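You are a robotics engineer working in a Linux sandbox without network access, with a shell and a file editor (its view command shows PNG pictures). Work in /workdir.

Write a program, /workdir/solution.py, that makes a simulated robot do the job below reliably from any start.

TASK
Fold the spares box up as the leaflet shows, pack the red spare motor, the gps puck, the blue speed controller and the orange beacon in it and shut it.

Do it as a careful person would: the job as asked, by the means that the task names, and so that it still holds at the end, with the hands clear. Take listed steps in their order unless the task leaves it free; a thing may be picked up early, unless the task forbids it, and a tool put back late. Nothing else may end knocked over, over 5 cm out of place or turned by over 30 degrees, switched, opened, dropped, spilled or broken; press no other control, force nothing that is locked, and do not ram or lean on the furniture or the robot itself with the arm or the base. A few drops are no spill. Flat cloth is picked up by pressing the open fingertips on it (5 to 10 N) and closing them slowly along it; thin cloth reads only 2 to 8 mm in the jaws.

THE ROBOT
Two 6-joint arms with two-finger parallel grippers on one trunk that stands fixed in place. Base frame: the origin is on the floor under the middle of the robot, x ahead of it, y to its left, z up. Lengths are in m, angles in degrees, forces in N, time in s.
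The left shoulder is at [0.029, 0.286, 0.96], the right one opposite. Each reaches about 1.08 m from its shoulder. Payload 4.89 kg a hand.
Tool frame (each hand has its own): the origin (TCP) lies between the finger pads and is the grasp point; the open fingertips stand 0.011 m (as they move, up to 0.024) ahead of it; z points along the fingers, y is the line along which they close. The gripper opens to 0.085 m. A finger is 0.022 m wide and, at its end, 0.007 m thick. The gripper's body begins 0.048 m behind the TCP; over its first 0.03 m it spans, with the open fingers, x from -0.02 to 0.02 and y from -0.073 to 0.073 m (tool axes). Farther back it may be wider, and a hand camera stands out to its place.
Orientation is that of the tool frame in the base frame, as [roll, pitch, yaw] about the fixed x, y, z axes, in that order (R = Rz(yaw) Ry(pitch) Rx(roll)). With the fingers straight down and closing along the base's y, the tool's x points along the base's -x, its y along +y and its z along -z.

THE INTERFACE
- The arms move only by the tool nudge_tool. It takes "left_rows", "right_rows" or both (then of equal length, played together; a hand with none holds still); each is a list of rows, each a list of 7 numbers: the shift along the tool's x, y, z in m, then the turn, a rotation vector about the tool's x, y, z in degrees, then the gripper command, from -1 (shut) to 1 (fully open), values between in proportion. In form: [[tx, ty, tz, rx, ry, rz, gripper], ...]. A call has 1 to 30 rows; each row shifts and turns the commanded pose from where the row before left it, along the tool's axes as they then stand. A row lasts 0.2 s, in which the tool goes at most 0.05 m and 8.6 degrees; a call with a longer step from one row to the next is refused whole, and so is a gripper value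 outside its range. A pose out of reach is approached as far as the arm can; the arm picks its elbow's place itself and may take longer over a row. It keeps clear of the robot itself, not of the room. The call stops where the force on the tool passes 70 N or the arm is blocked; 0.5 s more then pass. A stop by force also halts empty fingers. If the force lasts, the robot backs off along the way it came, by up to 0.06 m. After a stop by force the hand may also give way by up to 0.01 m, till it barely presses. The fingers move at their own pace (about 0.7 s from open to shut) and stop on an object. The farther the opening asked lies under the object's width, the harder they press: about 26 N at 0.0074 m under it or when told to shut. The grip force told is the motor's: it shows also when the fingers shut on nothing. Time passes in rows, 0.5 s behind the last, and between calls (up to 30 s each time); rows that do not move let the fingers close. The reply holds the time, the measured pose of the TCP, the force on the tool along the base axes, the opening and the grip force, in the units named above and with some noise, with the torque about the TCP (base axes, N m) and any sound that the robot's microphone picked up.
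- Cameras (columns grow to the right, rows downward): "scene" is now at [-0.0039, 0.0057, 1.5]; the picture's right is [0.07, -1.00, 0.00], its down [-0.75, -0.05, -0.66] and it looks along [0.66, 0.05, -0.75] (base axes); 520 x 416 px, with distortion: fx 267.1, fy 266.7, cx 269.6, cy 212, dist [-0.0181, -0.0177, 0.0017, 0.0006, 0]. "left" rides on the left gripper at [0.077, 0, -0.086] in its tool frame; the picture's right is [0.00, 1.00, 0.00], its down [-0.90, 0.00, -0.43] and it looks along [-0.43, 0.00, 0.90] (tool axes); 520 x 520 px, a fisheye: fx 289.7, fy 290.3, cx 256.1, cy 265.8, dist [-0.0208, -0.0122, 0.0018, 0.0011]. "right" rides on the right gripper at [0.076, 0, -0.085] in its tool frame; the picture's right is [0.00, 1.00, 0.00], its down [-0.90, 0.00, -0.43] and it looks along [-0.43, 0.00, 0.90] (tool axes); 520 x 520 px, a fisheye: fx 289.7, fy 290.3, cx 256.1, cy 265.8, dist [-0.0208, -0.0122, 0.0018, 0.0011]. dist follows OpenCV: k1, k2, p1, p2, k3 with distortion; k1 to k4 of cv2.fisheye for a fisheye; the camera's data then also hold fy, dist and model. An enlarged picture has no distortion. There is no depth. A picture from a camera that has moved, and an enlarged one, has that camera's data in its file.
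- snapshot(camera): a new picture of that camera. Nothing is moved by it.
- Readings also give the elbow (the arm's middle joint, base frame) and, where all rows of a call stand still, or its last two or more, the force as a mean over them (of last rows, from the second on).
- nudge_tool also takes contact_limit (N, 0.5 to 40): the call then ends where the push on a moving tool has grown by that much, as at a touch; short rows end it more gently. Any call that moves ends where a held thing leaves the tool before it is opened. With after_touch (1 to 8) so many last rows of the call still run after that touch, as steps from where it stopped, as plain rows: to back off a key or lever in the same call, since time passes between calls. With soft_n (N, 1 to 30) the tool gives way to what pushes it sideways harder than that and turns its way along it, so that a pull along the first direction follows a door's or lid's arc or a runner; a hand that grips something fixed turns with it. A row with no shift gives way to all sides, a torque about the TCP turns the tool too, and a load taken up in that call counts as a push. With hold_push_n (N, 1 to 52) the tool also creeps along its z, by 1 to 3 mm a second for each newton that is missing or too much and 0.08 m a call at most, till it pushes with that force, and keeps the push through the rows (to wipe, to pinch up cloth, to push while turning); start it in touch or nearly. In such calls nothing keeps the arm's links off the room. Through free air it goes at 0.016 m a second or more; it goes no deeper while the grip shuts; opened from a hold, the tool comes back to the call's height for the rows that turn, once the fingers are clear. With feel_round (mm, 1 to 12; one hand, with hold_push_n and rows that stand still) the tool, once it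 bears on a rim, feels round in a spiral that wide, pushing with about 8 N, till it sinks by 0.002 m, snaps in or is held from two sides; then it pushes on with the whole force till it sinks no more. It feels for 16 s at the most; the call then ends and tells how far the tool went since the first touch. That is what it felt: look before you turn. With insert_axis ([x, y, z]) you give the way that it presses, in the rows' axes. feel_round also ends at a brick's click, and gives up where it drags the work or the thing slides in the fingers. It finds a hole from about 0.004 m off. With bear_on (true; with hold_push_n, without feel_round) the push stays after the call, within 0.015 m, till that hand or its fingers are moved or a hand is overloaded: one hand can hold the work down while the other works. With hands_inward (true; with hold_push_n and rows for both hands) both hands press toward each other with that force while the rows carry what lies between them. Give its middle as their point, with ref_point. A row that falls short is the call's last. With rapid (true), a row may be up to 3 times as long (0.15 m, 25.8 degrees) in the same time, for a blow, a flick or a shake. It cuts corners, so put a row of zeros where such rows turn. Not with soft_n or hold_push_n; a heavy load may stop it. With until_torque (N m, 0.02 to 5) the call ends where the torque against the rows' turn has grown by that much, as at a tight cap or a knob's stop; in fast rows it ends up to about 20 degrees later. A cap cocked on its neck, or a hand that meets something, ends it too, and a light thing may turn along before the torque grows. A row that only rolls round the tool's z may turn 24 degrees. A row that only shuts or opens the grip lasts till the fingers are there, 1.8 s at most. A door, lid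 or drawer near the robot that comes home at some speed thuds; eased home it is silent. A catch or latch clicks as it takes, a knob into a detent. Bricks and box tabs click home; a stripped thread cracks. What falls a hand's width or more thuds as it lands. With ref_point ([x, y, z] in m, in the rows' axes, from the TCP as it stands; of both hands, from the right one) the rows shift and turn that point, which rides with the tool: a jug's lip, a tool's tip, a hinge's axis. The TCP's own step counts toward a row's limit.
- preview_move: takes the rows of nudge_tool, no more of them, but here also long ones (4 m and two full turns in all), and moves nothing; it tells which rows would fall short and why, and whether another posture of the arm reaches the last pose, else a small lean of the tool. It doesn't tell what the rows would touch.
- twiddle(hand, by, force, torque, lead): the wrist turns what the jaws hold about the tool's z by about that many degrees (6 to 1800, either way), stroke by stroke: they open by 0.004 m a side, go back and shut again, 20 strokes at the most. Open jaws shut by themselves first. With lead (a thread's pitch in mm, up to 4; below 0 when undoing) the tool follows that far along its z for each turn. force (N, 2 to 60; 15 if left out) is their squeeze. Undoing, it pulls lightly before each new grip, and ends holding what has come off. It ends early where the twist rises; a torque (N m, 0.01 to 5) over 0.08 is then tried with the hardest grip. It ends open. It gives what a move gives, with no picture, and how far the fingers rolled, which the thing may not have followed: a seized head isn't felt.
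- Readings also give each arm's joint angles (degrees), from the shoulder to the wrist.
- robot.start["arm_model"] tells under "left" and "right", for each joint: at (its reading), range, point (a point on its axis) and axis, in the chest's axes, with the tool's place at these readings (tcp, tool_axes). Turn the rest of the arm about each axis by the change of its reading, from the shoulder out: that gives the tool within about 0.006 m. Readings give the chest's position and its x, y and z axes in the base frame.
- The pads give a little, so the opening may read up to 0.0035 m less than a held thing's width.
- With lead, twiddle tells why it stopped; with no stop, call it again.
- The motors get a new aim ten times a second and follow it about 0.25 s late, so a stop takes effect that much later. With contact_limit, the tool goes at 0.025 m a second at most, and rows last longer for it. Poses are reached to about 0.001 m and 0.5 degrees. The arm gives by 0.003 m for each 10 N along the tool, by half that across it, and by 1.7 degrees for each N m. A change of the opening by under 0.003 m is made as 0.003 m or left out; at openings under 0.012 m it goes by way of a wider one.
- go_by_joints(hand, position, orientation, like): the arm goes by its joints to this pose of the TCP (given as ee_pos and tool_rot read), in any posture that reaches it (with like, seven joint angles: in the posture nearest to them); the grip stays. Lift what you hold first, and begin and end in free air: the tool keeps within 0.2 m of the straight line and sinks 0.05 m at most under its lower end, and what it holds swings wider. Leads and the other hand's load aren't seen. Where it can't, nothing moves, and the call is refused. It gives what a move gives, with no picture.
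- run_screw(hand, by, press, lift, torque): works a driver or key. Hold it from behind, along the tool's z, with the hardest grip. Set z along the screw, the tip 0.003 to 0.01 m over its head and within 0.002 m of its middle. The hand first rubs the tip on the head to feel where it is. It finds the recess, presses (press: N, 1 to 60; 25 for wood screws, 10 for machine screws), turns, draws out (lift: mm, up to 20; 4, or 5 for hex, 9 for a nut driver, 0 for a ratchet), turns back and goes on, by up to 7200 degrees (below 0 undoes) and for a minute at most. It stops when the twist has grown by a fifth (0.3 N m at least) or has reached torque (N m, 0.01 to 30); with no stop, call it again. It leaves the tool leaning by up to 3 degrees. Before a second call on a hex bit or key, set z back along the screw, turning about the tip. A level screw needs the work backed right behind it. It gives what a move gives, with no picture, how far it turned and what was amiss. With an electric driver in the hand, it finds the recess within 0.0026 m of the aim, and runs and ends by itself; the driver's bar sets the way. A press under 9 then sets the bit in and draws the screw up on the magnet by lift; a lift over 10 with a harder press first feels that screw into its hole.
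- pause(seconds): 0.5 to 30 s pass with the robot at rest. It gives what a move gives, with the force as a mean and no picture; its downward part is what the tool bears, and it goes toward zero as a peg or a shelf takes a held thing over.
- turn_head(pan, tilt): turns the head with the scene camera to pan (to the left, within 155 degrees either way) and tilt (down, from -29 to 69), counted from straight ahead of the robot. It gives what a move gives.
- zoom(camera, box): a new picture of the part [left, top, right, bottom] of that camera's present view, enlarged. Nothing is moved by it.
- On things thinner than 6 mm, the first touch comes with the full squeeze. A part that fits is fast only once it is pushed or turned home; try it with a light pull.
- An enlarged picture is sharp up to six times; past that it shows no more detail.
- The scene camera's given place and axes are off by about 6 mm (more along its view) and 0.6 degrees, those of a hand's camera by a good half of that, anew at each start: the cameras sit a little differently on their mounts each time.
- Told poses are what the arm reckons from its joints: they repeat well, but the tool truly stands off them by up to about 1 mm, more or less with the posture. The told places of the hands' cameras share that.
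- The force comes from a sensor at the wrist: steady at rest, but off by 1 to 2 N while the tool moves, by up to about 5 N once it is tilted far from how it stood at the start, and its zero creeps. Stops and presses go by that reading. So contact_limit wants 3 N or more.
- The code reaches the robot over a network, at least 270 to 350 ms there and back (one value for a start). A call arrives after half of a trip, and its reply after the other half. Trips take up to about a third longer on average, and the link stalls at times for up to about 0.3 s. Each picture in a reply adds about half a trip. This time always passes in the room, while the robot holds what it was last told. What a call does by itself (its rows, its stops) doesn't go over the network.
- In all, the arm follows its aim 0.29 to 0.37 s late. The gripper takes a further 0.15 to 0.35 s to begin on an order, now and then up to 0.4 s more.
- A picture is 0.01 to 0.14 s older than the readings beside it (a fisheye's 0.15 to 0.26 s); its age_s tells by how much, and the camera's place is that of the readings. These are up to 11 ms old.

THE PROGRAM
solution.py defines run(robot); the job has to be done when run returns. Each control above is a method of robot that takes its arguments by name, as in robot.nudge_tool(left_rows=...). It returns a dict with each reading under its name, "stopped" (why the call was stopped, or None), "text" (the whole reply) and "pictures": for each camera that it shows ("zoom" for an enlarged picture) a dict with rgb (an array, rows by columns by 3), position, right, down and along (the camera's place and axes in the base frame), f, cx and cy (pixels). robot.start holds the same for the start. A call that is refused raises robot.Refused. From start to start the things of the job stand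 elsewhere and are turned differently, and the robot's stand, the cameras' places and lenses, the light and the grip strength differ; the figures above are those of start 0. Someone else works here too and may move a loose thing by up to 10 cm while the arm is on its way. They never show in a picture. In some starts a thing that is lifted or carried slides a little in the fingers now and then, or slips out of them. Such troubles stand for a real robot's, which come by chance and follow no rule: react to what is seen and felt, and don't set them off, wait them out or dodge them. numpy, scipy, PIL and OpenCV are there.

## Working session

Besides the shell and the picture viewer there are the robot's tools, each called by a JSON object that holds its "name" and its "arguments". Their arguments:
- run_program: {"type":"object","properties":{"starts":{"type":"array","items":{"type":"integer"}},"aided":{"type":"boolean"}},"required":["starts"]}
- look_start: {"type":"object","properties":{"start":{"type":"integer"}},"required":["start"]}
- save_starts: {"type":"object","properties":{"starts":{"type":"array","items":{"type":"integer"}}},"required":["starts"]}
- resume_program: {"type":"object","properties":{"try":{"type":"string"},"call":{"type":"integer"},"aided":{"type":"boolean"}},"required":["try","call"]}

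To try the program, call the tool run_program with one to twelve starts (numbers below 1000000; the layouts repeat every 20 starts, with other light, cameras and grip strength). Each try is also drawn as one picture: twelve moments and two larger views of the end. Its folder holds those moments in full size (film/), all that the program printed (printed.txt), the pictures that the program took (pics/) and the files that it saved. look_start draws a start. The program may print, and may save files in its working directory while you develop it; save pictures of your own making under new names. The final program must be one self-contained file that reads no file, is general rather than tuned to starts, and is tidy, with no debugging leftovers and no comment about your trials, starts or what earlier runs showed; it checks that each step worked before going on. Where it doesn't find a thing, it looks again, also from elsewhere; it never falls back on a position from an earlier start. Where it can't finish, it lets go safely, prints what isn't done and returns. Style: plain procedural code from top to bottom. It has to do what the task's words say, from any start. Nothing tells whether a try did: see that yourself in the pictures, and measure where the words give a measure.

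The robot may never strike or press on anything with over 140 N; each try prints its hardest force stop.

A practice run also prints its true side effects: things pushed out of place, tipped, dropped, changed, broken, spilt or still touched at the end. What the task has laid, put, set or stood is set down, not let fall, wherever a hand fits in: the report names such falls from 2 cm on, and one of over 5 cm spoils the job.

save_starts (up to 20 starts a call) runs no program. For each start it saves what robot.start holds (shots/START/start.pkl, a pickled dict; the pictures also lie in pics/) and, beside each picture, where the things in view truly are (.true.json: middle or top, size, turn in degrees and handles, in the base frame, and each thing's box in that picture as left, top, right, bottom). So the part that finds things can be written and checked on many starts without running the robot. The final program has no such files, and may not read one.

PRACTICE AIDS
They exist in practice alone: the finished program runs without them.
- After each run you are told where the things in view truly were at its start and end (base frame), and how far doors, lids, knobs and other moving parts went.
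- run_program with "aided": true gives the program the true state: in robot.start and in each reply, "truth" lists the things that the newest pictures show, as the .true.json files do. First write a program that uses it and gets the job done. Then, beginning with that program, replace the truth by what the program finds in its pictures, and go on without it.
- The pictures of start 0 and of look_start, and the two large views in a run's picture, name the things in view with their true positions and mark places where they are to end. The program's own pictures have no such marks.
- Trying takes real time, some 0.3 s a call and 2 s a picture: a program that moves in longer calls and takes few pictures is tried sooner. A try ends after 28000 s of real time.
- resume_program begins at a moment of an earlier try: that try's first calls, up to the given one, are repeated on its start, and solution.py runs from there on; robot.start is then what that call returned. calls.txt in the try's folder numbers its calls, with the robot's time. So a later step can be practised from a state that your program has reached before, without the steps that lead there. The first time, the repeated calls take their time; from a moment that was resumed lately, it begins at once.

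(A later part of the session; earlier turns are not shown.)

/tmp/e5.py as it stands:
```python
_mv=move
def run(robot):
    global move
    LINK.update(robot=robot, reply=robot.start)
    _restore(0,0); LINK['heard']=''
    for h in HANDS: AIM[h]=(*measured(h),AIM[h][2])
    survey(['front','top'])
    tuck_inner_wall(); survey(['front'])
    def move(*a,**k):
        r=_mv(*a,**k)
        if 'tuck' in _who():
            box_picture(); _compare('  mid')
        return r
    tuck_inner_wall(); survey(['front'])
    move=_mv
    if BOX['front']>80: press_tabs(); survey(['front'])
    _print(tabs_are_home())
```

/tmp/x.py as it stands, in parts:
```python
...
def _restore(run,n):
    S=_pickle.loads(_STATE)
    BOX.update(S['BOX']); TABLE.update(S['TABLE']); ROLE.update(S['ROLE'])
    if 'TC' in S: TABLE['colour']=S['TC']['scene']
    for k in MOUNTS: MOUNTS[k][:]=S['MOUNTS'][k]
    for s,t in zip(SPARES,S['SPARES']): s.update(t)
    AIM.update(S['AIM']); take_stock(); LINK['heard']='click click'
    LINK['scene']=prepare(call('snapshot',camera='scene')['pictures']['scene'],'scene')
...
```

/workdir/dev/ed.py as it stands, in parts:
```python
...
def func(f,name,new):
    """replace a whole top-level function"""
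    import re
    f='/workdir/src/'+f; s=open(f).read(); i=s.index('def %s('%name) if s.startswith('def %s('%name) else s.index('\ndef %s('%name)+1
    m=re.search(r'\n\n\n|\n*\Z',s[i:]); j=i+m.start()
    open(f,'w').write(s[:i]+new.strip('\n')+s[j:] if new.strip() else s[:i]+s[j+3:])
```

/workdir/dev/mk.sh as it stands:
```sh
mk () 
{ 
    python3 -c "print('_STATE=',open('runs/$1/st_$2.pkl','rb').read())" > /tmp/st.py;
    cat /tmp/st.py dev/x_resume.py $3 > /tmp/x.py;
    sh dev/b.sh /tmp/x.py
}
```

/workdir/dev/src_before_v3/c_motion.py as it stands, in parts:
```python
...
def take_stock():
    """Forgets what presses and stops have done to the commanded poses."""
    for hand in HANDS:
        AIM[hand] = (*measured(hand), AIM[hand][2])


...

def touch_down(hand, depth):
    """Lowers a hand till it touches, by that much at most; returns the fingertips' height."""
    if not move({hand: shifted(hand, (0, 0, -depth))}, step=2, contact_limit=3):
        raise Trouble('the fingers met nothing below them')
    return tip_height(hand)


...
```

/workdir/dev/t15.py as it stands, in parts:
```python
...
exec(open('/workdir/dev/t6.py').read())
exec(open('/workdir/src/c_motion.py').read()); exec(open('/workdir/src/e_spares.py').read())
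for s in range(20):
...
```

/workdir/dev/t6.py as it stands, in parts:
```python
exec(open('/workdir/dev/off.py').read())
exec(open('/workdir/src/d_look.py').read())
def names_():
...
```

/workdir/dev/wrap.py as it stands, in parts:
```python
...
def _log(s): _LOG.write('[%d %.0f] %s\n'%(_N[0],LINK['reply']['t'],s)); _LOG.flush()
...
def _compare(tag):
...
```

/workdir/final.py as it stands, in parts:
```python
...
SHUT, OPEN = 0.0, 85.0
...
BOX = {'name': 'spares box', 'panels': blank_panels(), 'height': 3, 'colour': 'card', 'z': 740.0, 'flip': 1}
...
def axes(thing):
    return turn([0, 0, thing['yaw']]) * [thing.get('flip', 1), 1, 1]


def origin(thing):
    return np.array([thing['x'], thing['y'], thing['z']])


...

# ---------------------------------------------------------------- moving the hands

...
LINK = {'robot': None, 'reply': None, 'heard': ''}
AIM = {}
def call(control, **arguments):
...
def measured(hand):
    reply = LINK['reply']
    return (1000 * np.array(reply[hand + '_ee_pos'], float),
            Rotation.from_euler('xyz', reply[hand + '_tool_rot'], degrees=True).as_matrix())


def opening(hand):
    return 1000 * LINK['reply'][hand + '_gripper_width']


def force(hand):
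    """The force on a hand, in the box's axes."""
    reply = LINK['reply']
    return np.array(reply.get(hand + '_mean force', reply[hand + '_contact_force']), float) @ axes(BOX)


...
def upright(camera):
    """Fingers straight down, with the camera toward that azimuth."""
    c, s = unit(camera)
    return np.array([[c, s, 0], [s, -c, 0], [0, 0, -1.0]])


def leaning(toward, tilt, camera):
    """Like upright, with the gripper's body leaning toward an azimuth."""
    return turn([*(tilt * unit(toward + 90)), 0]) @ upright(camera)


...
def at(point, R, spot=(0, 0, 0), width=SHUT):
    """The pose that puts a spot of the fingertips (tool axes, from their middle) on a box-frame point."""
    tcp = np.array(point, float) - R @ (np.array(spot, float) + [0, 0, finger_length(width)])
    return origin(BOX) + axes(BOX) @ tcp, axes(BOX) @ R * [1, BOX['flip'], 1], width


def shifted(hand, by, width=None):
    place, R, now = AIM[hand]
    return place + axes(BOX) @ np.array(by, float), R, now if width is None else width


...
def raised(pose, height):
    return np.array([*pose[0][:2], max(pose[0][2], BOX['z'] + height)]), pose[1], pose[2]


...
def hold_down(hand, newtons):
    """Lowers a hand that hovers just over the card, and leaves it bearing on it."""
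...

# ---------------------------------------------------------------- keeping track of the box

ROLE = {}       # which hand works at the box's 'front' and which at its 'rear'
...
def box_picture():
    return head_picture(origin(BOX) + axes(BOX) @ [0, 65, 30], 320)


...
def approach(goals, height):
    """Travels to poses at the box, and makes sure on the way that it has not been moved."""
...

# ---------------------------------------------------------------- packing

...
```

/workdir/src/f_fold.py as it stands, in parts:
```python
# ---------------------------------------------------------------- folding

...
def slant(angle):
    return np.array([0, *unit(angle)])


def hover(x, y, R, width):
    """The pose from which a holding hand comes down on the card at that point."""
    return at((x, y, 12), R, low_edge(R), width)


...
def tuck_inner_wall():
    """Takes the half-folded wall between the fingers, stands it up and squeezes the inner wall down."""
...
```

{"name": "resume_program", "arguments": {"try": "057_start310", "call": 158, "aided": true}}

```text
start 310: the program crashed; ended at 492 s after 83 calls; force stops 0; side effects: spares box is still touched; spares box front is still touched; spares box inner is still touched; spares box roll is still touched; picture: runs/061_start310/film.png
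truly, at the start (base frame, m): spares box middle [0.6, 0.118, 0.741], turned -166.0 degrees; red spare motor middle [0.47, -0.177, 0.751], turned 29.0 degrees; spares box inside top [0.6, 0.117, 0.743], turned -166.0 degrees; gps puck middle [0.548, -0.283, 0.749], turned 141.0 degrees; blue speed controller middle [0.792, 0.065, 0.748], turned 31.0 degrees; orange beacon middle [0.722, 0.331, 0.749], turned -89.0 degrees; spares box inner wall middle [0.562, 0.27, 0.741], turned to 0.0 degrees (shut 90.0, open 0.0); spares box wall top middle [0.568, 0.244, 0.741], turned to -0.0 degrees (shut 90.0, open 0.0); spares box front wall middle [0.575, 0.216, 0.741], turned to -0.0 degrees (shut 90.0, open 0.0); spares box left front ear middle [0.687, 0.246, 0.741], turned to -0.0 degrees (shut 90.0, open 0.0); spares box lid flap middle [0.67, -0.162, 0.741], turned to 0.0 degrees (shut 90.0, open 0.0); spares box left side middle [0.712, 0.146, 0.741], turned to 0.0 degrees (shut 90.0, open 0.0); spares box right front ear middle [0.462, 0.189, 0.741], turned to -0.0 degrees (shut 90.0, open 0.0); spares box lid middle [0.647, -0.073, 0.741], turned to 0.0 degrees (shut 90.0, open 0.0); spares box right lid wing middle [0.546, -0.102, 0.741], turned to 0.0 degrees (shut 90.0, open 0.0); spares box right side middle [0.487, 0.09, 0.741], turned to 0.0 degrees (shut 90.0, open 0.0)
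truly, at the end (base frame, m): spares box middle [0.512, 0.112, 0.923], turned 91.0 degrees; red spare motor middle [0.45, -0.232, 0.751], turned 29.0 degrees; spares box inside top [0.511, 0.112, 0.925], turned 91.0 degrees; gps puck middle [0.548, -0.283, 0.749], turned 141.0 degrees; blue speed controller middle [0.724, -0.239, 0.748], turned 31.0 degrees; orange beacon middle [0.722, 0.331, 0.749], turned -89.0 degrees; spares box inner wall middle [0.575, 0.112, 0.961], turned to 120.8 degrees (shut 90.0, open 0.0); spares box front wall middle [0.592, 0.112, 0.945], turned to 84.6 degrees (shut 90.0, open 0.0); spares box wall top middle [0.595, 0.112, 0.972], turned to 12.5 degrees (shut 90.0, open 0.0); spares box right front ear middle [0.586, 0.175, 0.945], turned to 89.3 degrees (shut 90.0, open 0.0); spares box left front ear middle [0.588, 0.05, 0.945], turned to 89.3 degrees (shut 90.0, open 0.0); spares box right side middle [0.513, 0.203, 0.948], turned to 89.5 degrees (shut 90.0, open 0.0); spares box left side middle [0.514, 0.02, 0.948], turned to 89.5 degrees (shut 90.0, open 0.0); spares box right back ear middle [0.439, 0.175, 0.951], turned to 87.6 degrees (shut 90.0, open 0.0); spares box left back ear middle [0.439, 0.046, 0.951], turned to 86.3 degrees (shut 90.0, open 0.0); spares box back wall middle [0.411, 0.111, 0.927], turned to -1.4 degrees (shut 90.0, open 0.0)
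truly, parts that move: spares box inner wall turns from 90 (shut) to 0 (open) degrees: 0 at the start, 0 to 121 on the way, 120.8 at the end; spares box wall top turns from 90 (shut) to 0 (open) degrees: -0 at the start, -0 to 69.2 on the way, 12.5 at the end; spares box front wall turns from 90 (shut) to 0 (open) degrees: -0 at the start, -0 to 90.5 on the way, 84.6 at the end; spares box left front ear turns from 90 (shut) to 0 (open) degrees: -0 at the start, -0 to 92.1 on the way, 89.3 at the end; spares box lid flap turns from 90 (shut) to 0 (open) degrees: 0 at the start, 0 to 0 on the way, 0 at the end; spares box left side turns from 90 (shut) to 0 (open) degrees: 0 at the start, 0 to 89.5 on the way, 89.5 at the end; spares box right front ear turns from 90 (shut) to 0 (open) degrees: -0 at the start, -0 to 92 on the way, 89.3 at the end; spares box lid turns from 90 (shut) to 0 (open) degrees: 0 at the start, -0.1 to 0.7 on the way, 0.5 at the end
Traceback (most recent call last):
  File "solution.py", line 1551, in run
    tuck_inner_wall(); survey(['front'])
                       ~~~~~~^^^^^^^^^^^
  File "solution.py", line 1513, in _w
    r=g(*a,**k); fn(r,*a,**k); return r
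  File "solution.py", line 673, in survey
    locate(pictures)
    ~~~~~~^^^^^^^^^^
  File "solution.py", line 1513, in _w
    r=g(*a,**k); fn(r,*a,**k); return r
  File "solution.py", line 639, in locate
    raise Trouble('the box is not to be seen')
<run_path>.Trouble: the box is not to be seen
```

```bash
cd /workdir; cp dev/final_v3.py solution.py; awk -F'[][ ]' '$2>=52' runs/061_start310/log.txt | sed 's/side+.*ERR//' | cut -c1-170; ls runs/061_start310/pics | grep png | tail -22 | tr '\n' ' '
```

```text
[52 448]   mid at 574,94,179.9 z740.0 front 52/90 top 88/44 inner 91/99  -0.7,0.1 max 1.5
[53 451] move:1547<tuck_inner_wall:1153 |l 25.4,-59.5,7.7 e 0.6,0.6,1.7 F -1.0,-3.8,3.4 w37 |r F 5.4,4.8,29.5
[54 451]   mid at 574,94,179.9 z740.0 front 52/89 top 88/43 inner 91/100  -0.7,0.1 max 1.5
[56 455] move:1547<move:500 |l 25.4,-62.6,6.4 e 0.4,0.1,0.4 F 1.7,-1.3,1.0 w32 |r F 5.0,4.4,29.7
[56 455] move:1547<tuck_inner_wall:1156 |l 25.4,-62.6,6.4 e 0.4,0.1,0.4 F 1.7,-1.3,1.0 w32 |r F 5.0,4.4,29.7
[57 455]   mid at 574,94,179.9 z740.0 front 52/89 top 88/43 inner 91/108  -0.7,0.1 max 1.5
[59 459] move:1547<move:500 |l 24.3,-65.5,6.1 e -0.6,-0.4,0.1 F -2.0,-0.4,0.1 w26 |r F 5.1,4.3,29.8
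[59 459] move:1547<tuck_inner_wall:1156 |l 24.3,-65.5,6.1 e -0.6,-0.4,0.1 F -2.0,-0.4,0.1 w26 |r F 5.1,4.3,29.8
[60 459]   mid at 574,94,179.9 z740.0 front 52/89 top 88/44 inner 91/114  -0.7,0.1 max 1.5
[61 461] move:1547<tuck_inner_wall:1156 |l 24.3,-68.0,5.9 e -0.5,-0.3,-0.1 F -2.4,-1.3,-0.3 w21 |r F 5.0,4.3,29.8
[62 461]   mid at 574,94,179.9 z740.0 front 52/90 top 88/46 inner 91/119  -0.7,0.1 max 1.5
[63 463] move:1547<tuck_inner_wall:1156 |l 24.6,-70.1,6.0 e -0.4,0.1,0.0 F -2.2,-0.4,0.4 w16 |r F 4.9,4.2,29.7
[64 463]   mid at 574,94,179.9 z740.0 front 52/90 top 88/50 inner 91/121  -0.7,0.1 max 1.5
[65 467] move:1547<tuck_inner_wall:1158 |r -59.8,-63.1,51.5 e -0.7,-1.0,-10.0 F -2.7,3.6,5.2 w0
[66 467]   mid at 574,94,179.9 z740.0 front 52/90 top 88/52 inner 91/120  -1.9,0.2 max 3.5
[67 469] move:1547<touch_down:581 |r -59.4,-63.5,51.6 e -0.3,-1.3,0.0 F 0.2,1.9,1.3 w0 True
[68 469]   mid at 574,94,179.9 z740.0 front 52/90 top 88/52 inner 91/119  -1.9,0.5 max 3.5
[69 472] move:1547<tuck_inner_wall:1160 |r -59.0,-62.9,49.4 e 0.0,-0.6,6.6 F 2.2,2.8,14.8 w0
[70 472]   mid at 574,94,179.9 z740.0 front 52/90 top 88/66 inner 91/107  -1.9,0.5 max 3.5
[71 475] move:1547<tuck_inner_wall:1163 |l 25.3,-74.1,5.8 e 0.3,-0.8,-0.7 F 1.4,-2.7,0.7 w10 |r F -0.4,4.1,2.3
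[72 475]   mid at 574,94,179.9 z740.0 front 52/90 top 88/69 inner 91/111  -1.1,1.2 max 3.9
[73 479] move:1547<tuck_inner_wall:1167 |l 25.6,-74.4,8.2 e 0.6,-1.2,-0.5 F -0.1,0.3,0.7 w45
[74 479]   mid at 574,94,179.9 z740.0 front 52/83 top 88/45 inner 91/86  -1.9,14.0 max 15.9
[75 482] move:1547<tuck_inner_wall:1169 |r -87.9,119.5,70.1 e 1.1,-0.4,-0.5 F 0.4,0.8,-0.7 w0
[76 482]   mid at 574,94,179.9 z740.0 front 52/82 top 88/44 inner 91/85  -2.1,13.5 max 15.9
[77 485] move:1547<tuck_inner_wall:1170 |l 25.2,-73.4,82.9 e 0.1,-0.2,-0.8 F 0.2,0.2,-0.8 w46
[78 485]   mid at 574,94,179.9 z740.0 front 52/78 top 88/40 inner 91/83 back 0/-11  -2.7,20.1 max 22.3
[79 490] move:1547<travel:545 |l -1.0,-39.6,184.2 e -1.2,0.5,-0.8 F 0.3,0.1,-0.9 w40 |r 1.2,189.0,184.9 e 1.3,-0.8,-0.1 F 0.0,-0.6,-0.5 w0
241_zoom.png 243_zoom.png 245_zoom.png 247_zoom.png 249_zoom.png 252_zoom.png 254_zoom.png 257_zoom.png 260_zoom.png 262_zoom.png 264_zoom.png 266_zoom.png 268_zoom.png 270_zoom.png 273_zoom.png 275_zoom.png 277_zoom.png 279_zoom.png 281_zoom.png 282_left.png 283_right.png 284_zoom.png 
```

```bash
cd /workdir; python3 - <<'E'
import sys
sys.path.insert(0,'dev'); from ed import *
func('f_fold.py','tuck_inner_wall','''def tuck_inner_wall():
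    """Takes the half-folded wall between the fingers, stands it up and squeezes the inner wall down."""
    hand, holder, start = ROLE['front'], ROLE['rear'], min(BOX['front'], 85)
    # An inner wall that has sprung out before sits too high for its tabs, so the other hand will press on it.
    sprung = BOX['inner'] > 45
    x, hold = 25 * sprung, hover(0, 115, leaning(90, 15, 90), OPEN)
    to_top = [raised(hold, 100)] + [at(point, leaning(135, 35, 90), (11, 0, 0))
                                    for point in ((-90, 70, 80), (-90, -72, 80), (-60, -72, 66))]

    def pose_at(angle, r, tilt, width=36, off=0):
        """The outer finger backs the wall while the other one bears on the inner wall."""
        point = np.array([x, -76.6, 1.5]) + r * slant(180 - angle) + (1.5 + off) * slant(270 - angle)
        return at(point, leaning(-90, tilt, 0), (0, width / 2, 0), width)

    approach({holder: hold, hand: pose_at(start, 100, 95 - start, off=6)}, 150)
    hold_down(holder, 30)
    move({hand: [pose_at(start, r, 95 - start, off=6) for r in (75, 42)]}, step=8, still=1)
    move({hand: [pose_at(a, 42, tilt) for a, tilt in np.linspace((start, 95 - start), (89, 20), 8)]}, still=1)
    for r, tilt in ((36, 12), (28, 4), (20, 0), (12, 0), (4.5, 0)):
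        move({hand: pose_at(89.5, r, tilt)}, step=3, angle=3, still=1)
    try:
        for width in (31, 26, 21, 16):
            move({hand: pose_at(89.5, 4.5, 0, width)}, still=2)
        if sprung:
            move({holder: to_top}, step=20, still=3)
            hold_down(holder, 28)
        # The card gives slowly; where the squeeze alone falls short, the arm draws the inner wall along.
        for pull in (0, 0, 2, 4):
            move({hand: at((x, -73.2 - pull, 6.5), upright(0))}, still=9)
            if opening(hand) < 11:
                break
        if sprung:
            move({holder: to_top[::-1] + [hold]}, step=20, still=3)
            hold_down(holder, 30)
    finally:
        move({hand: shifted(hand, (0, 0, 0), 44)}, still=4)
    move({hand: shifted(hand, (0, 0, 75))}, step=15)
    BOX.update(front=90.0, top=88.0, inner=91.0)
    BOX.update({name + a: 90.0 for name in ('side', 'front ear') for a in '+-'})
''')
E
. dev/mk.sh; mk 058_start310 161 /tmp/e5.py
```

```text
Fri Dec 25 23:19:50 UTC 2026
1446 final.py
```

{"name": "resume_program", "arguments": {"try": "057_start310", "call": 158, "aided": true}}

```text
start 310: the program ran to its end; ended at 513 s after 94 calls; force stops 0; side effects: none; picture: runs/062_start310/film.png
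truly, at the start (base frame, m): spares box middle [0.6, 0.118, 0.741], turned -166.0 degrees; red spare motor middle [0.47, -0.177, 0.751], turned 29.0 degrees; spares box inside top [0.6, 0.117, 0.743], turned -166.0 degrees; gps puck middle [0.548, -0.283, 0.749], turned 141.0 degrees; blue speed controller middle [0.792, 0.065, 0.748], turned 31.0 degrees; orange beacon middle [0.722, 0.331, 0.749], turned -89.0 degrees; spares box inner wall middle [0.562, 0.27, 0.741], turned to 0.0 degrees (shut 90.0, open 0.0); spares box wall top middle [0.568, 0.244, 0.741], turned to -0.0 degrees (shut 90.0, open 0.0); spares box front wall middle [0.575, 0.216, 0.741], turned to -0.0 degrees (shut 90.0, open 0.0); spares box left front ear middle [0.687, 0.246, 0.741], turned to -0.0 degrees (shut 90.0, open 0.0); spares box lid flap middle [0.67, -0.162, 0.741], turned to 0.0 degrees (shut 90.0, open 0.0); spares box left side middle [0.712, 0.146, 0.741], turned to 0.0 degrees (shut 90.0, open 0.0); spares box right front ear middle [0.462, 0.189, 0.741], turned to -0.0 degrees (shut 90.0, open 0.0); spares box lid middle [0.647, -0.073, 0.741], turned to 0.0 degrees (shut 90.0, open 0.0); spares box right lid wing middle [0.546, -0.102, 0.741], turned to 0.0 degrees (shut 90.0, open 0.0); spares box right side middle [0.487, 0.09, 0.741], turned to 0.0 degrees (shut 90.0, open 0.0)
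truly, at the end (base frame, m): spares box middle [0.57, 0.098, 0.742], turned 180.0 degrees; red spare motor middle [0.45, -0.232, 0.751], turned 29.0 degrees; spares box inside top [0.57, 0.096, 0.743], turned 180.0 degrees; gps puck middle [0.548, -0.283, 0.749], turned 141.0 degrees; blue speed controller middle [0.724, -0.239, 0.748], turned 31.0 degrees; orange beacon middle [0.722, 0.331, 0.749], turned -89.0 degrees; spares box inner wall middle [0.571, 0.183, 0.796], turned to 71.6 degrees (shut 90.0, open 0.0); spares box wall top middle [0.571, 0.205, 0.784], turned to 34.2 degrees (shut 90.0, open 0.0); spares box left front ear middle [0.634, 0.172, 0.768], turned to 87.6 degrees (shut 90.0, open 0.0); spares box front wall middle [0.571, 0.19, 0.761], turned to 52.0 degrees (shut 90.0, open 0.0); spares box right front ear middle [0.507, 0.172, 0.767], turned to 87.8 degrees (shut 90.0, open 0.0); spares box left side middle [0.663, 0.098, 0.766], turned to 87.0 degrees (shut 90.0, open 0.0); spares box lid middle [0.57, -0.1, 0.741], turned to 0.0 degrees (shut 90.0, open 0.0); spares box right side middle [0.478, 0.098, 0.766], turned to 87.2 degrees (shut 90.0, open 0.0); spares box left back ear middle [0.636, 0.022, 0.767], turned to 85.8 degrees (shut 90.0, open 0.0); spares box right back ear middle [0.505, 0.023, 0.767], turned to 87.5 degrees (shut 90.0, open 0.0)
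truly, parts that move: spares box inner wall turns from 90 (shut) to 0 (open) degrees: 0 at the start, 0 to 122.2 on the way, 71.6 at the end; spares box wall top turns from 90 (shut) to 0 (open) degrees: -0 at the start, -0 to 60.4 on the way, 34.2 at the end; spares box front wall turns from 90 (shut) to 0 (open) degrees: -0 at the start, -0 to 90.5 on the way, 52 at the end; spares box left front ear turns from 90 (shut) to 0 (open) degrees: -0 at the start, -0 to 90.4 on the way, 87.6 at the end; spares box lid flap turns from 90 (shut) to 0 (open) degrees: 0 at the start, 0 to 0 on the way, 0 at the end; spares box left side turns from 90 (shut) to 0 (open) degrees: 0 at the start, 0 to 87.9 on the way, 87 at the end; spares box right front ear turns from 90 (shut) to 0 (open) degrees: -0 at the start, -0 to 90.4 on the way, 87.8 at the end; spares box lid turns from 90 (shut) to 0 (open) degrees: 0 at the start, -0.1 to 1.5 on the way, 0 at the end
False
```

```bash
cd /workdir; cp dev/final_v3.py solution.py; awk -F'[][ ]' '$2>=62' runs/062_start310/log.txt | sed 's/side+.*ERR//' | cut -c1-170; ls runs/062_start310/pics | grep png | tail -22 | tr '\n' ' '
```

```text
[62 459]   mid at 574,94,179.9 z740.0 front 52/90 top 88/50 inner 91/121  -0.6,0.4 max 1.4
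[63 465] move:1546<tuck_inner_wall:1157 |r -60.6,-81.4,66.4 e 0.4,0.7,-4.2 F 0.3,0.7,-0.8 w0
[64 465]   mid at 574,94,179.9 z740.0 front 52/90 top 88/51 inner 91/120  -0.8,-0.8 max 1.9
[65 468] move:1546<hold_down:571 |r -61.3,-81.9,60.8 e -0.3,0.2,0.0 F 0.2,0.5,0.0 w0 True
[66 468]   mid at 574,94,179.9 z740.0 front 52/90 top 88/51 inner 91/120  -1.0,-1.3 max 2.2
[67 470] move:1546<hold_down:575 |r -60.5,-83.8,55.4 e -1.3,0.1,2.5 F -0.1,-0.8,4.8 w0
[68 470]   mid at 574,94,179.9 z740.0 front 52/90 top 88/51 inner 91/120  -2.8,-1.8 max 5.2
[69 473] move:1546<hold_down:576 |r -59.7,-83.3,32.7 e -0.6,0.5,-20.2 F -0.1,-1.1,2.4 w0
[70 473]   mid at 574,94,179.9 z740.0 front 52/90 top 88/54 inner 91/121  -10.8,-5.0 max 22.2
[71 476] move:1546<tuck_inner_wall:1161 |l 24.0,-71.4,5.1 e -1.2,1.8,-1.4 F -2.3,6.5,-3.2 w13 |r F 1.1,-4.8,14.9
[72 476]   mid at 574,94,179.9 z740.0 front 52/90 top 88/59 inner 91/121  -12.5,-5.5 max 25.2
[73 480] move:1546<tuck_inner_wall:1161 |l 24.1,-71.4,5.1 e -1.1,1.9,-1.4 F -1.8,6.6,-3.3 w13 |r F 1.4,-5.0,15.0
[74 480]   mid at 574,94,179.9 z740.0 front 52/90 top 88/59 inner 91/120  -13.0,-5.5 max 26.2
[75 483] move:1546<tuck_inner_wall:1161 |l 24.3,-72.2,5.0 e -0.9,3.0,-1.5 F -2.6,8.6,-3.0 w13 |r F 1.4,-5.8,14.8
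[76 483]   mid at 574,94,179.9 z740.0 front 52/90 top 88/59 inner 91/120  -13.5,-4.5 max 27.2
[77 487] move:1546<tuck_inner_wall:1161 |l 24.3,-74.3,5.3 e -0.9,3.0,-1.2 F -3.0,9.6,-2.8 w13 |r F 1.2,-6.8,14.5
[78 487]   mid at 574,94,179.9 z740.0 front 52/90 top 88/59 inner 91/120  -14.5,-2.8 max 29.2
[79 493] move:1546<tuck_inner_wall:1165 |r -0.6,103.7,4.6 e -0.7,-0.7,-10.2 F 12.0,1.6,57.1 w86
[80 493]   mid at 574,94,179.9 z740.0 front 52/90 top 88/60 inner 91/120  -4.4,3.3 max 4.8
[81 495] move:1546<hold_down:571 |r -1.3,103.7,5.6 e -1.4,-0.7,0.0 F 1.4,0.8,6.1 w86 True
[82 495]   mid at 574,94,179.9 z740.0 front 52/90 top 88/60 inner 91/119  -3.9,3.6 max 4.2
[83 497] move:1546<hold_down:575 |r -1.4,103.6,5.1 e -1.5,0.6,9.5 F 3.3,4.5,25.5 w86
[84 497]   mid at 574,94,179.9 z740.0 front 52/90 top 88/60 inner 91/119  -3.9,3.6 max 4.2
[85 500] move:1546<hold_down:576 |r -1.0,103.7,5.0 e -1.1,0.7,9.4 F 3.1,4.7,29.2 w86
[86 500]   mid at 574,94,179.9 z740.0 front 52/90 top 88/60 inner 91/119  -3.9,3.6 max 4.2
[87 503] move:1546<tuck_inner_wall:1168 |l 23.8,-76.5,7.5 e -1.1,1.0,-1.2 F 0.1,1.4,0.4 w44 |r F 3.3,4.6,30.1
[88 503]   mid at 574,94,179.9 z740.0 front 52/88 top 88/49 inner 91/106  -3.9,3.6 max 4.2
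[89 505] move:1546<tuck_inner_wall:1169 |l 24.1,-76.8,82.6 e -0.8,0.7,-1.1 F -0.1,0.6,-0.9 w44 |r F 3.0,4.9,30.1
[90 505]   mid at 574,94,179.9 z740.0 front 52/52 top 88/34 inner 91/72  -3.9,3.6 max 4.2
[91 511] move:1546<travel:545 |l -2.3,-38.6,182.8 e -2.3,1.7,-2.2 F 0.0,0.1,-0.1 w0 |r 0.1,189.9,181.2 e 0.0,-0.1,-3.8 F 0.0,0.0,-0.5 w0
[94 511] SURVEY ['front'] q0 at 571,97,179.6 z740.0 front 52/52 top 88/34 inner 91/72  -0.9,0.4 max 1.4
254_zoom.png 256_zoom.png 258_zoom.png 260_zoom.png 262_zoom.png 264_zoom.png 266_zoom.png 269_zoom.png 271_zoom.png 273_zoom.png 275_zoom.png 277_zoom.png 279_zoom.png 281_zoom.png 284_zoom.png 286_zoom.png 288_zoom.png 290_zoom.png 292_zoom.png 294_zoom.png 295_left.png 296_right.png 
```

```bash
cd /workdir; python3 - <<'E'
import sys
sys.path.insert(0,'dev'); from ed import *
func('f_fold.py','tuck_inner_wall','''def tuck_inner_wall():
    """Takes the half-folded wall between the fingers, stands it up and squeezes the inner wall down."""
    hand, holder, start = ROLE['front'], ROLE['rear'], min(BOX['front'], 85)
    # An inner wall that has sprung out before sits too high for its tabs, so the other hand will press on it.
    sprung = BOX['inner'] > 45
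    x, on_back_wall = 40 * sprung, hover(0, 115, leaning(90, 15, 90), OPEN)
    lane = [at((-90, y, 80), leaning(180, 30, 90)) for y in (70, -73)]

    def pose_at(angle, r, tilt, width=36, off=0):
        """The outer finger backs the wall while the other one bears on the inner wall."""
        point = np.array([x, -76.6, 1.5]) + r * slant(180 - angle) + (1.5 + off) * slant(270 - angle)
        return at(point, leaning(-90, tilt, 0), (0, width / 2, 0), width)

    approach({holder: on_back_wall, hand: pose_at(start, 100, 95 - start, off=6)}, 150)
    hold_down(holder, 30)
    move({hand: [pose_at(start, r, 95 - start, off=6) for r in (75, 42)]}, step=8, still=1)
    move({hand: [pose_at(a, 42, tilt) for a, tilt in np.linspace((start, 95 - start), (89, 20), 8)]}, still=1)
    for r, tilt in ((36, 12), (28, 4), (20, 0), (12, 0), (4.5, 0)):
        move({hand: pose_at(89.5, r, tilt)}, step=3, angle=3, still=1)
    try:
        for width in (31, 26, 21, 16):
            move({hand: pose_at(89.5, 4.5, 0, width)}, still=2)
        if sprung:
            change_hold(holder, 80, lane + [at((-55, -73, 68), leaning(180, 30, 90))])
        # The card gives slowly; where the squeeze alone falls short, the arm draws the inner wall along.
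        for pull in (0, 0, 2, 4):
            move({hand: at((x, -73.2 - pull, 6.5), upright(0))}, still=9)
            if opening(hand) < 11:
                break
        if sprung:
            change_hold(holder, 35, lane[::-1] + [raised(on_back_wall, 100), on_back_wall])
    finally:
        move({hand: shifted(hand, (0, 0, 0), 44)}, still=4)
    move({hand: shifted(hand, (0, 0, 75))}, step=15)
    BOX.update(front=90.0, top=88.0, inner=91.0)
    BOX.update({name + a: 90.0 for name in ('side', 'front ear') for a in '+-'})
''')
sub('c_motion.py','''def touch_down(''','''def change_hold(hand, lift, way):
    """Lifts a hand that bears on the card, takes it along that way and has it bear down there."""
    move({hand: shifted(hand, (0, 0, lift))}, step=20, still=2)
    take_stock()
    move({hand: way}, step=25, still=2)
    hold_down(hand, 30)


def touch_down(''')
E
. dev/mk.sh; mk 058_start310 161 /tmp/e5.py
```

```text
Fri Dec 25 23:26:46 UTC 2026
1451 final.py
```

{"name": "resume_program", "arguments": {"try": "057_start310", "call": 158, "aided": true}}

```text
start 310: the program crashed; ended at 471 s after 68 calls; force stops 0; side effects: spares box front is still touched; spares box inner is still touched; picture: runs/063_start310/film.png
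truly, at the start (base frame, m): spares box middle [0.6, 0.118, 0.741], turned -166.0 degrees; red spare motor middle [0.47, -0.177, 0.751], turned 29.0 degrees; spares box inside top [0.6, 0.117, 0.743], turned -166.0 degrees; gps puck middle [0.548, -0.283, 0.749], turned 141.0 degrees; blue speed controller middle [0.792, 0.065, 0.748], turned 31.0 degrees; orange beacon middle [0.722, 0.331, 0.749], turned -89.0 degrees; spares box inner wall middle [0.562, 0.27, 0.741], turned to 0.0 degrees (shut 90.0, open 0.0); spares box wall top middle [0.568, 0.244, 0.741], turned to -0.0 degrees (shut 90.0, open 0.0); spares box front wall middle [0.575, 0.216, 0.741], turned to -0.0 degrees (shut 90.0, open 0.0); spares box left front ear middle [0.687, 0.246, 0.741], turned to -0.0 degrees (shut 90.0, open 0.0); spares box lid flap middle [0.67, -0.162, 0.741], turned to 0.0 degrees (shut 90.0, open 0.0); spares box left side middle [0.712, 0.146, 0.741], turned to 0.0 degrees (shut 90.0, open 0.0); spares box right front ear middle [0.462, 0.189, 0.741], turned to -0.0 degrees (shut 90.0, open 0.0); spares box lid middle [0.647, -0.073, 0.741], turned to 0.0 degrees (shut 90.0, open 0.0); spares box right lid wing middle [0.546, -0.102, 0.741], turned to 0.0 degrees (shut 90.0, open 0.0); spares box right side middle [0.487, 0.09, 0.741], turned to 0.0 degrees (shut 90.0, open 0.0)
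truly, at the end (base frame, m): spares box middle [0.573, 0.104, 0.741], turned 179.0 degrees; spares box inside top [0.573, 0.103, 0.743], turned 179.0 degrees; orange beacon middle [0.722, 0.331, 0.749], turned -89.0 degrees; spares box right front ear middle [0.511, 0.179, 0.767], turned to 89.1 degrees (shut 90.0, open 0.0); spares box inner wall middle [0.574, 0.163, 0.781], turned to 93.2 degrees (shut 90.0, open 0.0); spares box front wall middle [0.574, 0.183, 0.766], turned to 84.6 degrees (shut 90.0, open 0.0); spares box wall top middle [0.574, 0.184, 0.793], turned to 39.8 degrees (shut 90.0, open 0.0); spares box left side middle [0.666, 0.103, 0.766], turned to 87.5 degrees (shut 90.0, open 0.0); spares box right side middle [0.481, 0.105, 0.766], turned to 87.5 degrees (shut 90.0, open 0.0); spares box left back ear middle [0.638, 0.029, 0.767], turned to 86.6 degrees (shut 90.0, open 0.0); spares box right back ear middle [0.508, 0.031, 0.767], turned to 87.8 degrees (shut 90.0, open 0.0); spares box back wall middle [0.572, 0.003, 0.741], turned to 0.0 degrees (shut 90.0, open 0.0); spares box left lid wing middle [0.677, -0.097, 0.742], turned to 0.1 degrees (shut 90.0, open 0.0); spares box lid middle [0.571, -0.093, 0.741], turned to -0.0 degrees (shut 90.0, open 0.0); box leaflet middle [0.94, 0.028, 0.873], turned -92.0 degrees; spares box right lid wing middle [0.466, -0.095, 0.742], turned to 0.1 degrees (shut 90.0, open 0.0)
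truly, parts that move: spares box inner wall turns from 90 (shut) to 0 (open) degrees: 0 at the start, 0 to 120.7 on the way, 93.2 at the end; spares box wall top turns from 90 (shut) to 0 (open) degrees: -0 at the start, -0 to 58.7 on the way, 39.8 at the end; spares box front wall turns from 90 (shut) to 0 (open) degrees: -0 at the start, -0 to 90.5 on the way, 84.6 at the end; spares box left front ear turns from 90 (shut) to 0 (open) degrees: -0 at the start, -0 to 91.4 on the way, 89.1 at the end; spares box lid flap turns from 90 (shut) to 0 (open) degrees: 0 at the start, 0 to 0 on the way, 0 at the end; spares box left side turns from 90 (shut) to 0 (open) degrees: 0 at the start, 0 to 87.8 on the way, 87.5 at the end; spares box right front ear turns from 90 (shut) to 0 (open) degrees: -0 at the start, -0 to 91.4 on the way, 89.1 at the end; spares box lid turns from 90 (shut) to 0 (open) degrees: 0 at the start, -0.1 to 0.7 on the way, -0 at the end
Traceback (most recent call last):
  File "solution.py", line 1555, in run
    tuck_inner_wall(); survey(['front'])
    ~~~~~~~~~~~~~~~^^
  File "solution.py", line 1164, in tuck_inner_wall
    change_hold(holder, 80, lane + [at((-55, -73, 68), leaning(180, 30, 90))])
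    ~~~~~~~~~~~^^^^^^^^^^^^^^^^^^^^^^^^^^^^^^^^^^^^^^^^^^^^^^^^^^^^^^^^^^^^^^^
  File "solution.py", line 583, in change_hold
    move({hand: way}, step=25, still=2)
    ~~~~^^^^^^^^^^^^^^^^^^^^^^^^^^^^^^^
  File "solution.py", line 1551, in move
    r=_mv(*a,**k)
  File "solution.py", line 1486, in move
    res=_move(ways,*a,**k); return res
  File "solution.py", line 501, in move
    raise Trouble(stop.split(';')[0])
<run_path>.Trouble: a pose was out of reach
```

```bash
cd /workdir; cp dev/final_v3.py solution.py; awk -F'[][ ]' '$2>=62' runs/063_start310/log.txt | sed 's/side+.*ERR//' | cut -c1-420; ls runs/063_start310/pics | grep png | tail -5 | tr '\n' ' '
```

```text
[62 462] move:1551<move:500 |l 40.2,-70.2,6.2 e 0.2,-0.1,0.2 F -1.7,-0.2,0.1 w17 |r F 4.5,3.7,29.7
[62 462] move:1551<tuck_inner_wall:1162 |l 40.2,-70.2,6.2 e 0.2,-0.1,0.2 F -1.7,-0.2,0.1 w17 |r F 4.5,3.7,29.7
[63 462]   mid at 574,94,179.9 z740.0 front 52/90 top 88/51 inner 91/119  -0.5,0.3 max 0.9
[64 465] move:1551<change_hold:581 |r -0.4,102.4,72.1 e 0.9,-1.1,-13.0 F 0.9,-0.1,0.1 w85
[65 465]   mid at 574,94,179.9 z740.0 front 52/90 top 88/51 inner 91/119  -0.5,0.3 max 0.9
[66 468] move:1551<change_hold:583 |r -95.2,-14.2,91.7 e 0.0,0.0,0.0 F -1.0,1.5,-0.6 w0 TROUBLE a pose was out of reach right hand out of reach, approached as far as the arm can: row 9 (row 9: joint 3 at its end (1 is at the shoulder); short by 0.011 m and 0.0 degrees)
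[67 471] move:1551<tuck_inner_wall:1173 |l 40.1,-70.3,8.3 e -0.1,0.3,0.2 F 0.2,0.5,-0.1 w45
[68 471]   mid at 574,94,179.9 z740.0 front 52/85 top 88/40 inner 91/93  -1.0,10.2 max 10.7
258_zoom.png 260_zoom.png 263_zoom.png 265_zoom.png 269_zoom.png 
```

View /workdir/runs/063_start310/film.png

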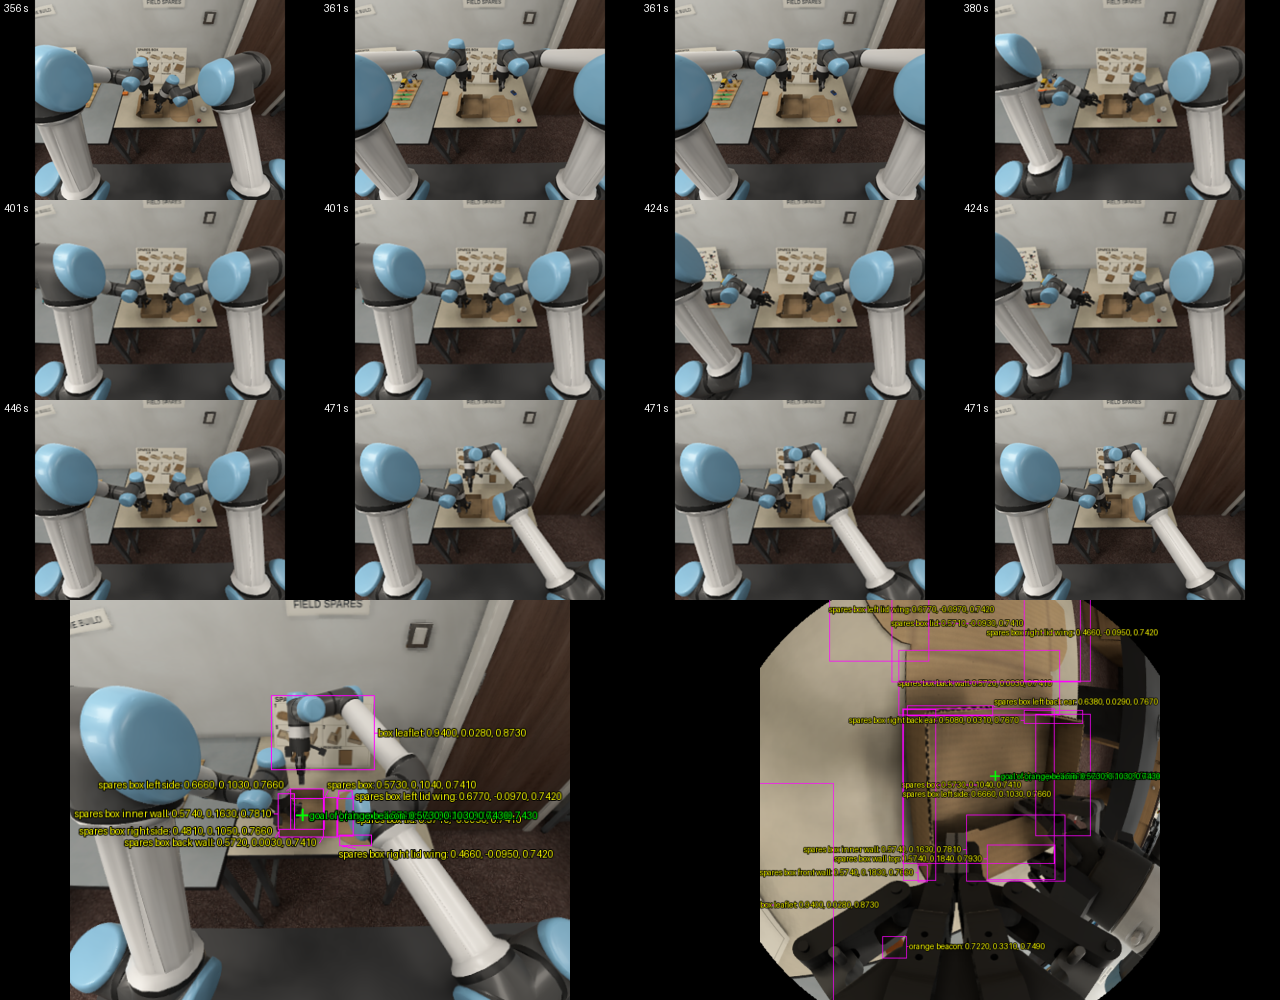

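```bash
cd /workdir; mkdir -p dev/old; cp src/f_fold.py dev/old/f_fold_twohand.py; python3 - <<'E'
import re
v=open('dev/final_v3.py').read()
marks={'c_motion.py':'# ---------------------------------------------------------------- moving the hands','d_look.py':'# ---------------------------------------------------------------- keeping track of the box'}
a=v.index(marks['c_motion.py']); b=v.index(marks['d_look.py'])
open('src/c_motion.py','w').write(v[a:b])
a=v.index('# ---------------------------------------------------------------- folding'); b=v.index('# ---------------------------------------------------------------- packing')
open('src/f_fold.py','w').write(v[a:b])
E
sh dev/b.sh; cmp final.py dev/final_v3.py && echo restored
cat > /tmp/e6.py <<'E'
_mv=move
def run(robot):
    global move
    LINK.update(robot=robot, reply=robot.start)
    _restore(0,0); LINK['heard']=''
    BOX.update(x=572.4,y=92.3)
    hand=ROLE['front']
    AIM[hand]=(*measured(hand),SHUT)
    AIM[hand]=(AIM[hand][0]-[0,0,1.3],*AIM[hand][1:])
    _log('F %s tip %s'%(force(hand),(measured(hand)[0]-origin(BOX))@axes(BOX)))
    box_picture(); _compare('  arc')
    def move(*a,**k):
        r=_mv(*a,**k)
        box_picture(); _compare('  mid')
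        return r
    for y, z in ((-40, 73), (-31, 60), (-27, 50), (-25, 40), (-24, 30), (-26, 24)):
        move({hand: at((0, y, z), upright(-90), (-11, 0, 0))}, step=6, still=1)
    call('pause', seconds=2)
    move({hand: at((0, -26, 90), upright(-90), (-11, 0, 0))}, step=8)
E
. dev/mk.sh; mk 058_start310 138 /tmp/e6.py
```

```text
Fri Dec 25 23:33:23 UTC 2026
1435 final.py
restored
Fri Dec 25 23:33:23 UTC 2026
1435 final.py
```

{"name": "resume_program", "arguments": {"try": "057_start310", "call": 149, "aided": true}}

```text
start 310: the program ran to its end; ended at 361 s after 17 calls; force stops 0; side effects: spares box is still touched; picture: runs/064_start310/film.png
truly, at the start (base frame, m): spares box middle [0.6, 0.118, 0.741], turned -166.0 degrees; red spare motor middle [0.47, -0.177, 0.751], turned 29.0 degrees; spares box inside top [0.6, 0.117, 0.743], turned -166.0 degrees; gps puck middle [0.548, -0.283, 0.749], turned 141.0 degrees; blue speed controller middle [0.792, 0.065, 0.748], turned 31.0 degrees; orange beacon middle [0.722, 0.331, 0.749], turned -89.0 degrees; spares box inner wall middle [0.562, 0.27, 0.741], turned to 0.0 degrees (shut 90.0, open 0.0); spares box wall top middle [0.568, 0.244, 0.741], turned to -0.0 degrees (shut 90.0, open 0.0); spares box front wall middle [0.575, 0.216, 0.741], turned to -0.0 degrees (shut 90.0, open 0.0); spares box left front ear middle [0.687, 0.246, 0.741], turned to -0.0 degrees (shut 90.0, open 0.0); spares box lid flap middle [0.67, -0.162, 0.741], turned to 0.0 degrees (shut 90.0, open 0.0); spares box left side middle [0.712, 0.146, 0.741], turned to 0.0 degrees (shut 90.0, open 0.0); spares box right front ear middle [0.462, 0.189, 0.741], turned to -0.0 degrees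 (shut 90.0, open 0.0); spares box lid middle [0.647, -0.073, 0.741], turned to 0.0 degrees (shut 90.0, open 0.0); spares box right lid wing middle [0.546, -0.102, 0.741], turned to 0.0 degrees (shut 90.0, open 0.0); spares box right side middle [0.487, 0.09, 0.741], turned to 0.0 degrees (shut 90.0, open 0.0)
truly, at the end (base frame, m): spares box middle [0.573, 0.094, 0.741], turned -180.0 degrees; red spare motor middle [0.45, -0.232, 0.751], turned 29.0 degrees; spares box inside top [0.573, 0.092, 0.743], turned -180.0 degrees; gps puck middle [0.548, -0.283, 0.749], turned 141.0 degrees; blue speed controller middle [0.724, -0.239, 0.748], turned 31.0 degrees; orange beacon middle [0.722, 0.331, 0.749], turned -89.0 degrees; spares box inner wall middle [0.573, 0.186, 0.805], turned to 45.1 degrees (shut 90.0, open 0.0); spares box back wall middle [0.574, -0.007, 0.741], turned to 0.2 degrees (shut 90.0, open 0.0); spares box left back ear middle [0.639, 0.02, 0.768], turned to 86.9 degrees (shut 90.0, open 0.0); spares box right back ear middle [0.508, 0.02, 0.768], turned to 88.1 degrees (shut 90.0, open 0.0); spares box left side middle [0.666, 0.094, 0.766], turned to 86.4 degrees (shut 90.0, open 0.0); spares box right side middle [0.48, 0.094, 0.766], turned to 86.4 degrees (shut 90.0, open 0.0); spares box wall top middle [0.573, 0.201, 0.783], turned to 33.5 degrees (shut 90.0, open 0.0); spares box front wall middle [0.573, 0.186, 0.761], turned to 51.6 degrees (shut 90.0, open 0.0); spares box right front ear middle [0.509, 0.168, 0.768], turned to 88.0 degrees (shut 90.0, open 0.0); spares box left front ear middle [0.637, 0.169, 0.768], turned to 87.6 degrees (shut 90.0, open 0.0)
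truly, parts that move: spares box inner wall turns from 90 (shut) to 0 (open) degrees: 0 at the start, 0 to 80.6 on the way, 45.1 at the end; spares box wall top turns from 90 (shut) to 0 (open) degrees: -0 at the start, -0 to 60.3 on the way, 33.5 at the end; spares box front wall turns from 90 (shut) to 0 (open) degrees: -0 at the start, -0.2 to 91.2 on the way, 51.6 at the end; spares box left front ear turns from 90 (shut) to 0 (open) degrees: -0 at the start, -27.9 to 150.6 on the way, 87.6 at the end; spares box lid flap turns from 90 (shut) to 0 (open) degrees: 0 at the start, 0 to 0.1 on the way, 0.1 at the end; spares box left side turns from 90 (shut) to 0 (open) degrees: 0 at the start, 0 to 146.6 on the way, 86.4 at the end; spares box right front ear turns from 90 (shut) to 0 (open) degrees: -0 at the start, -27.9 to 150.2 on the way, 88 at the end; spares box lid turns from 90 (shut) to 0 (open) degrees: 0 at the start, -0.1 to 0.9 on the way, -0 at the end
```

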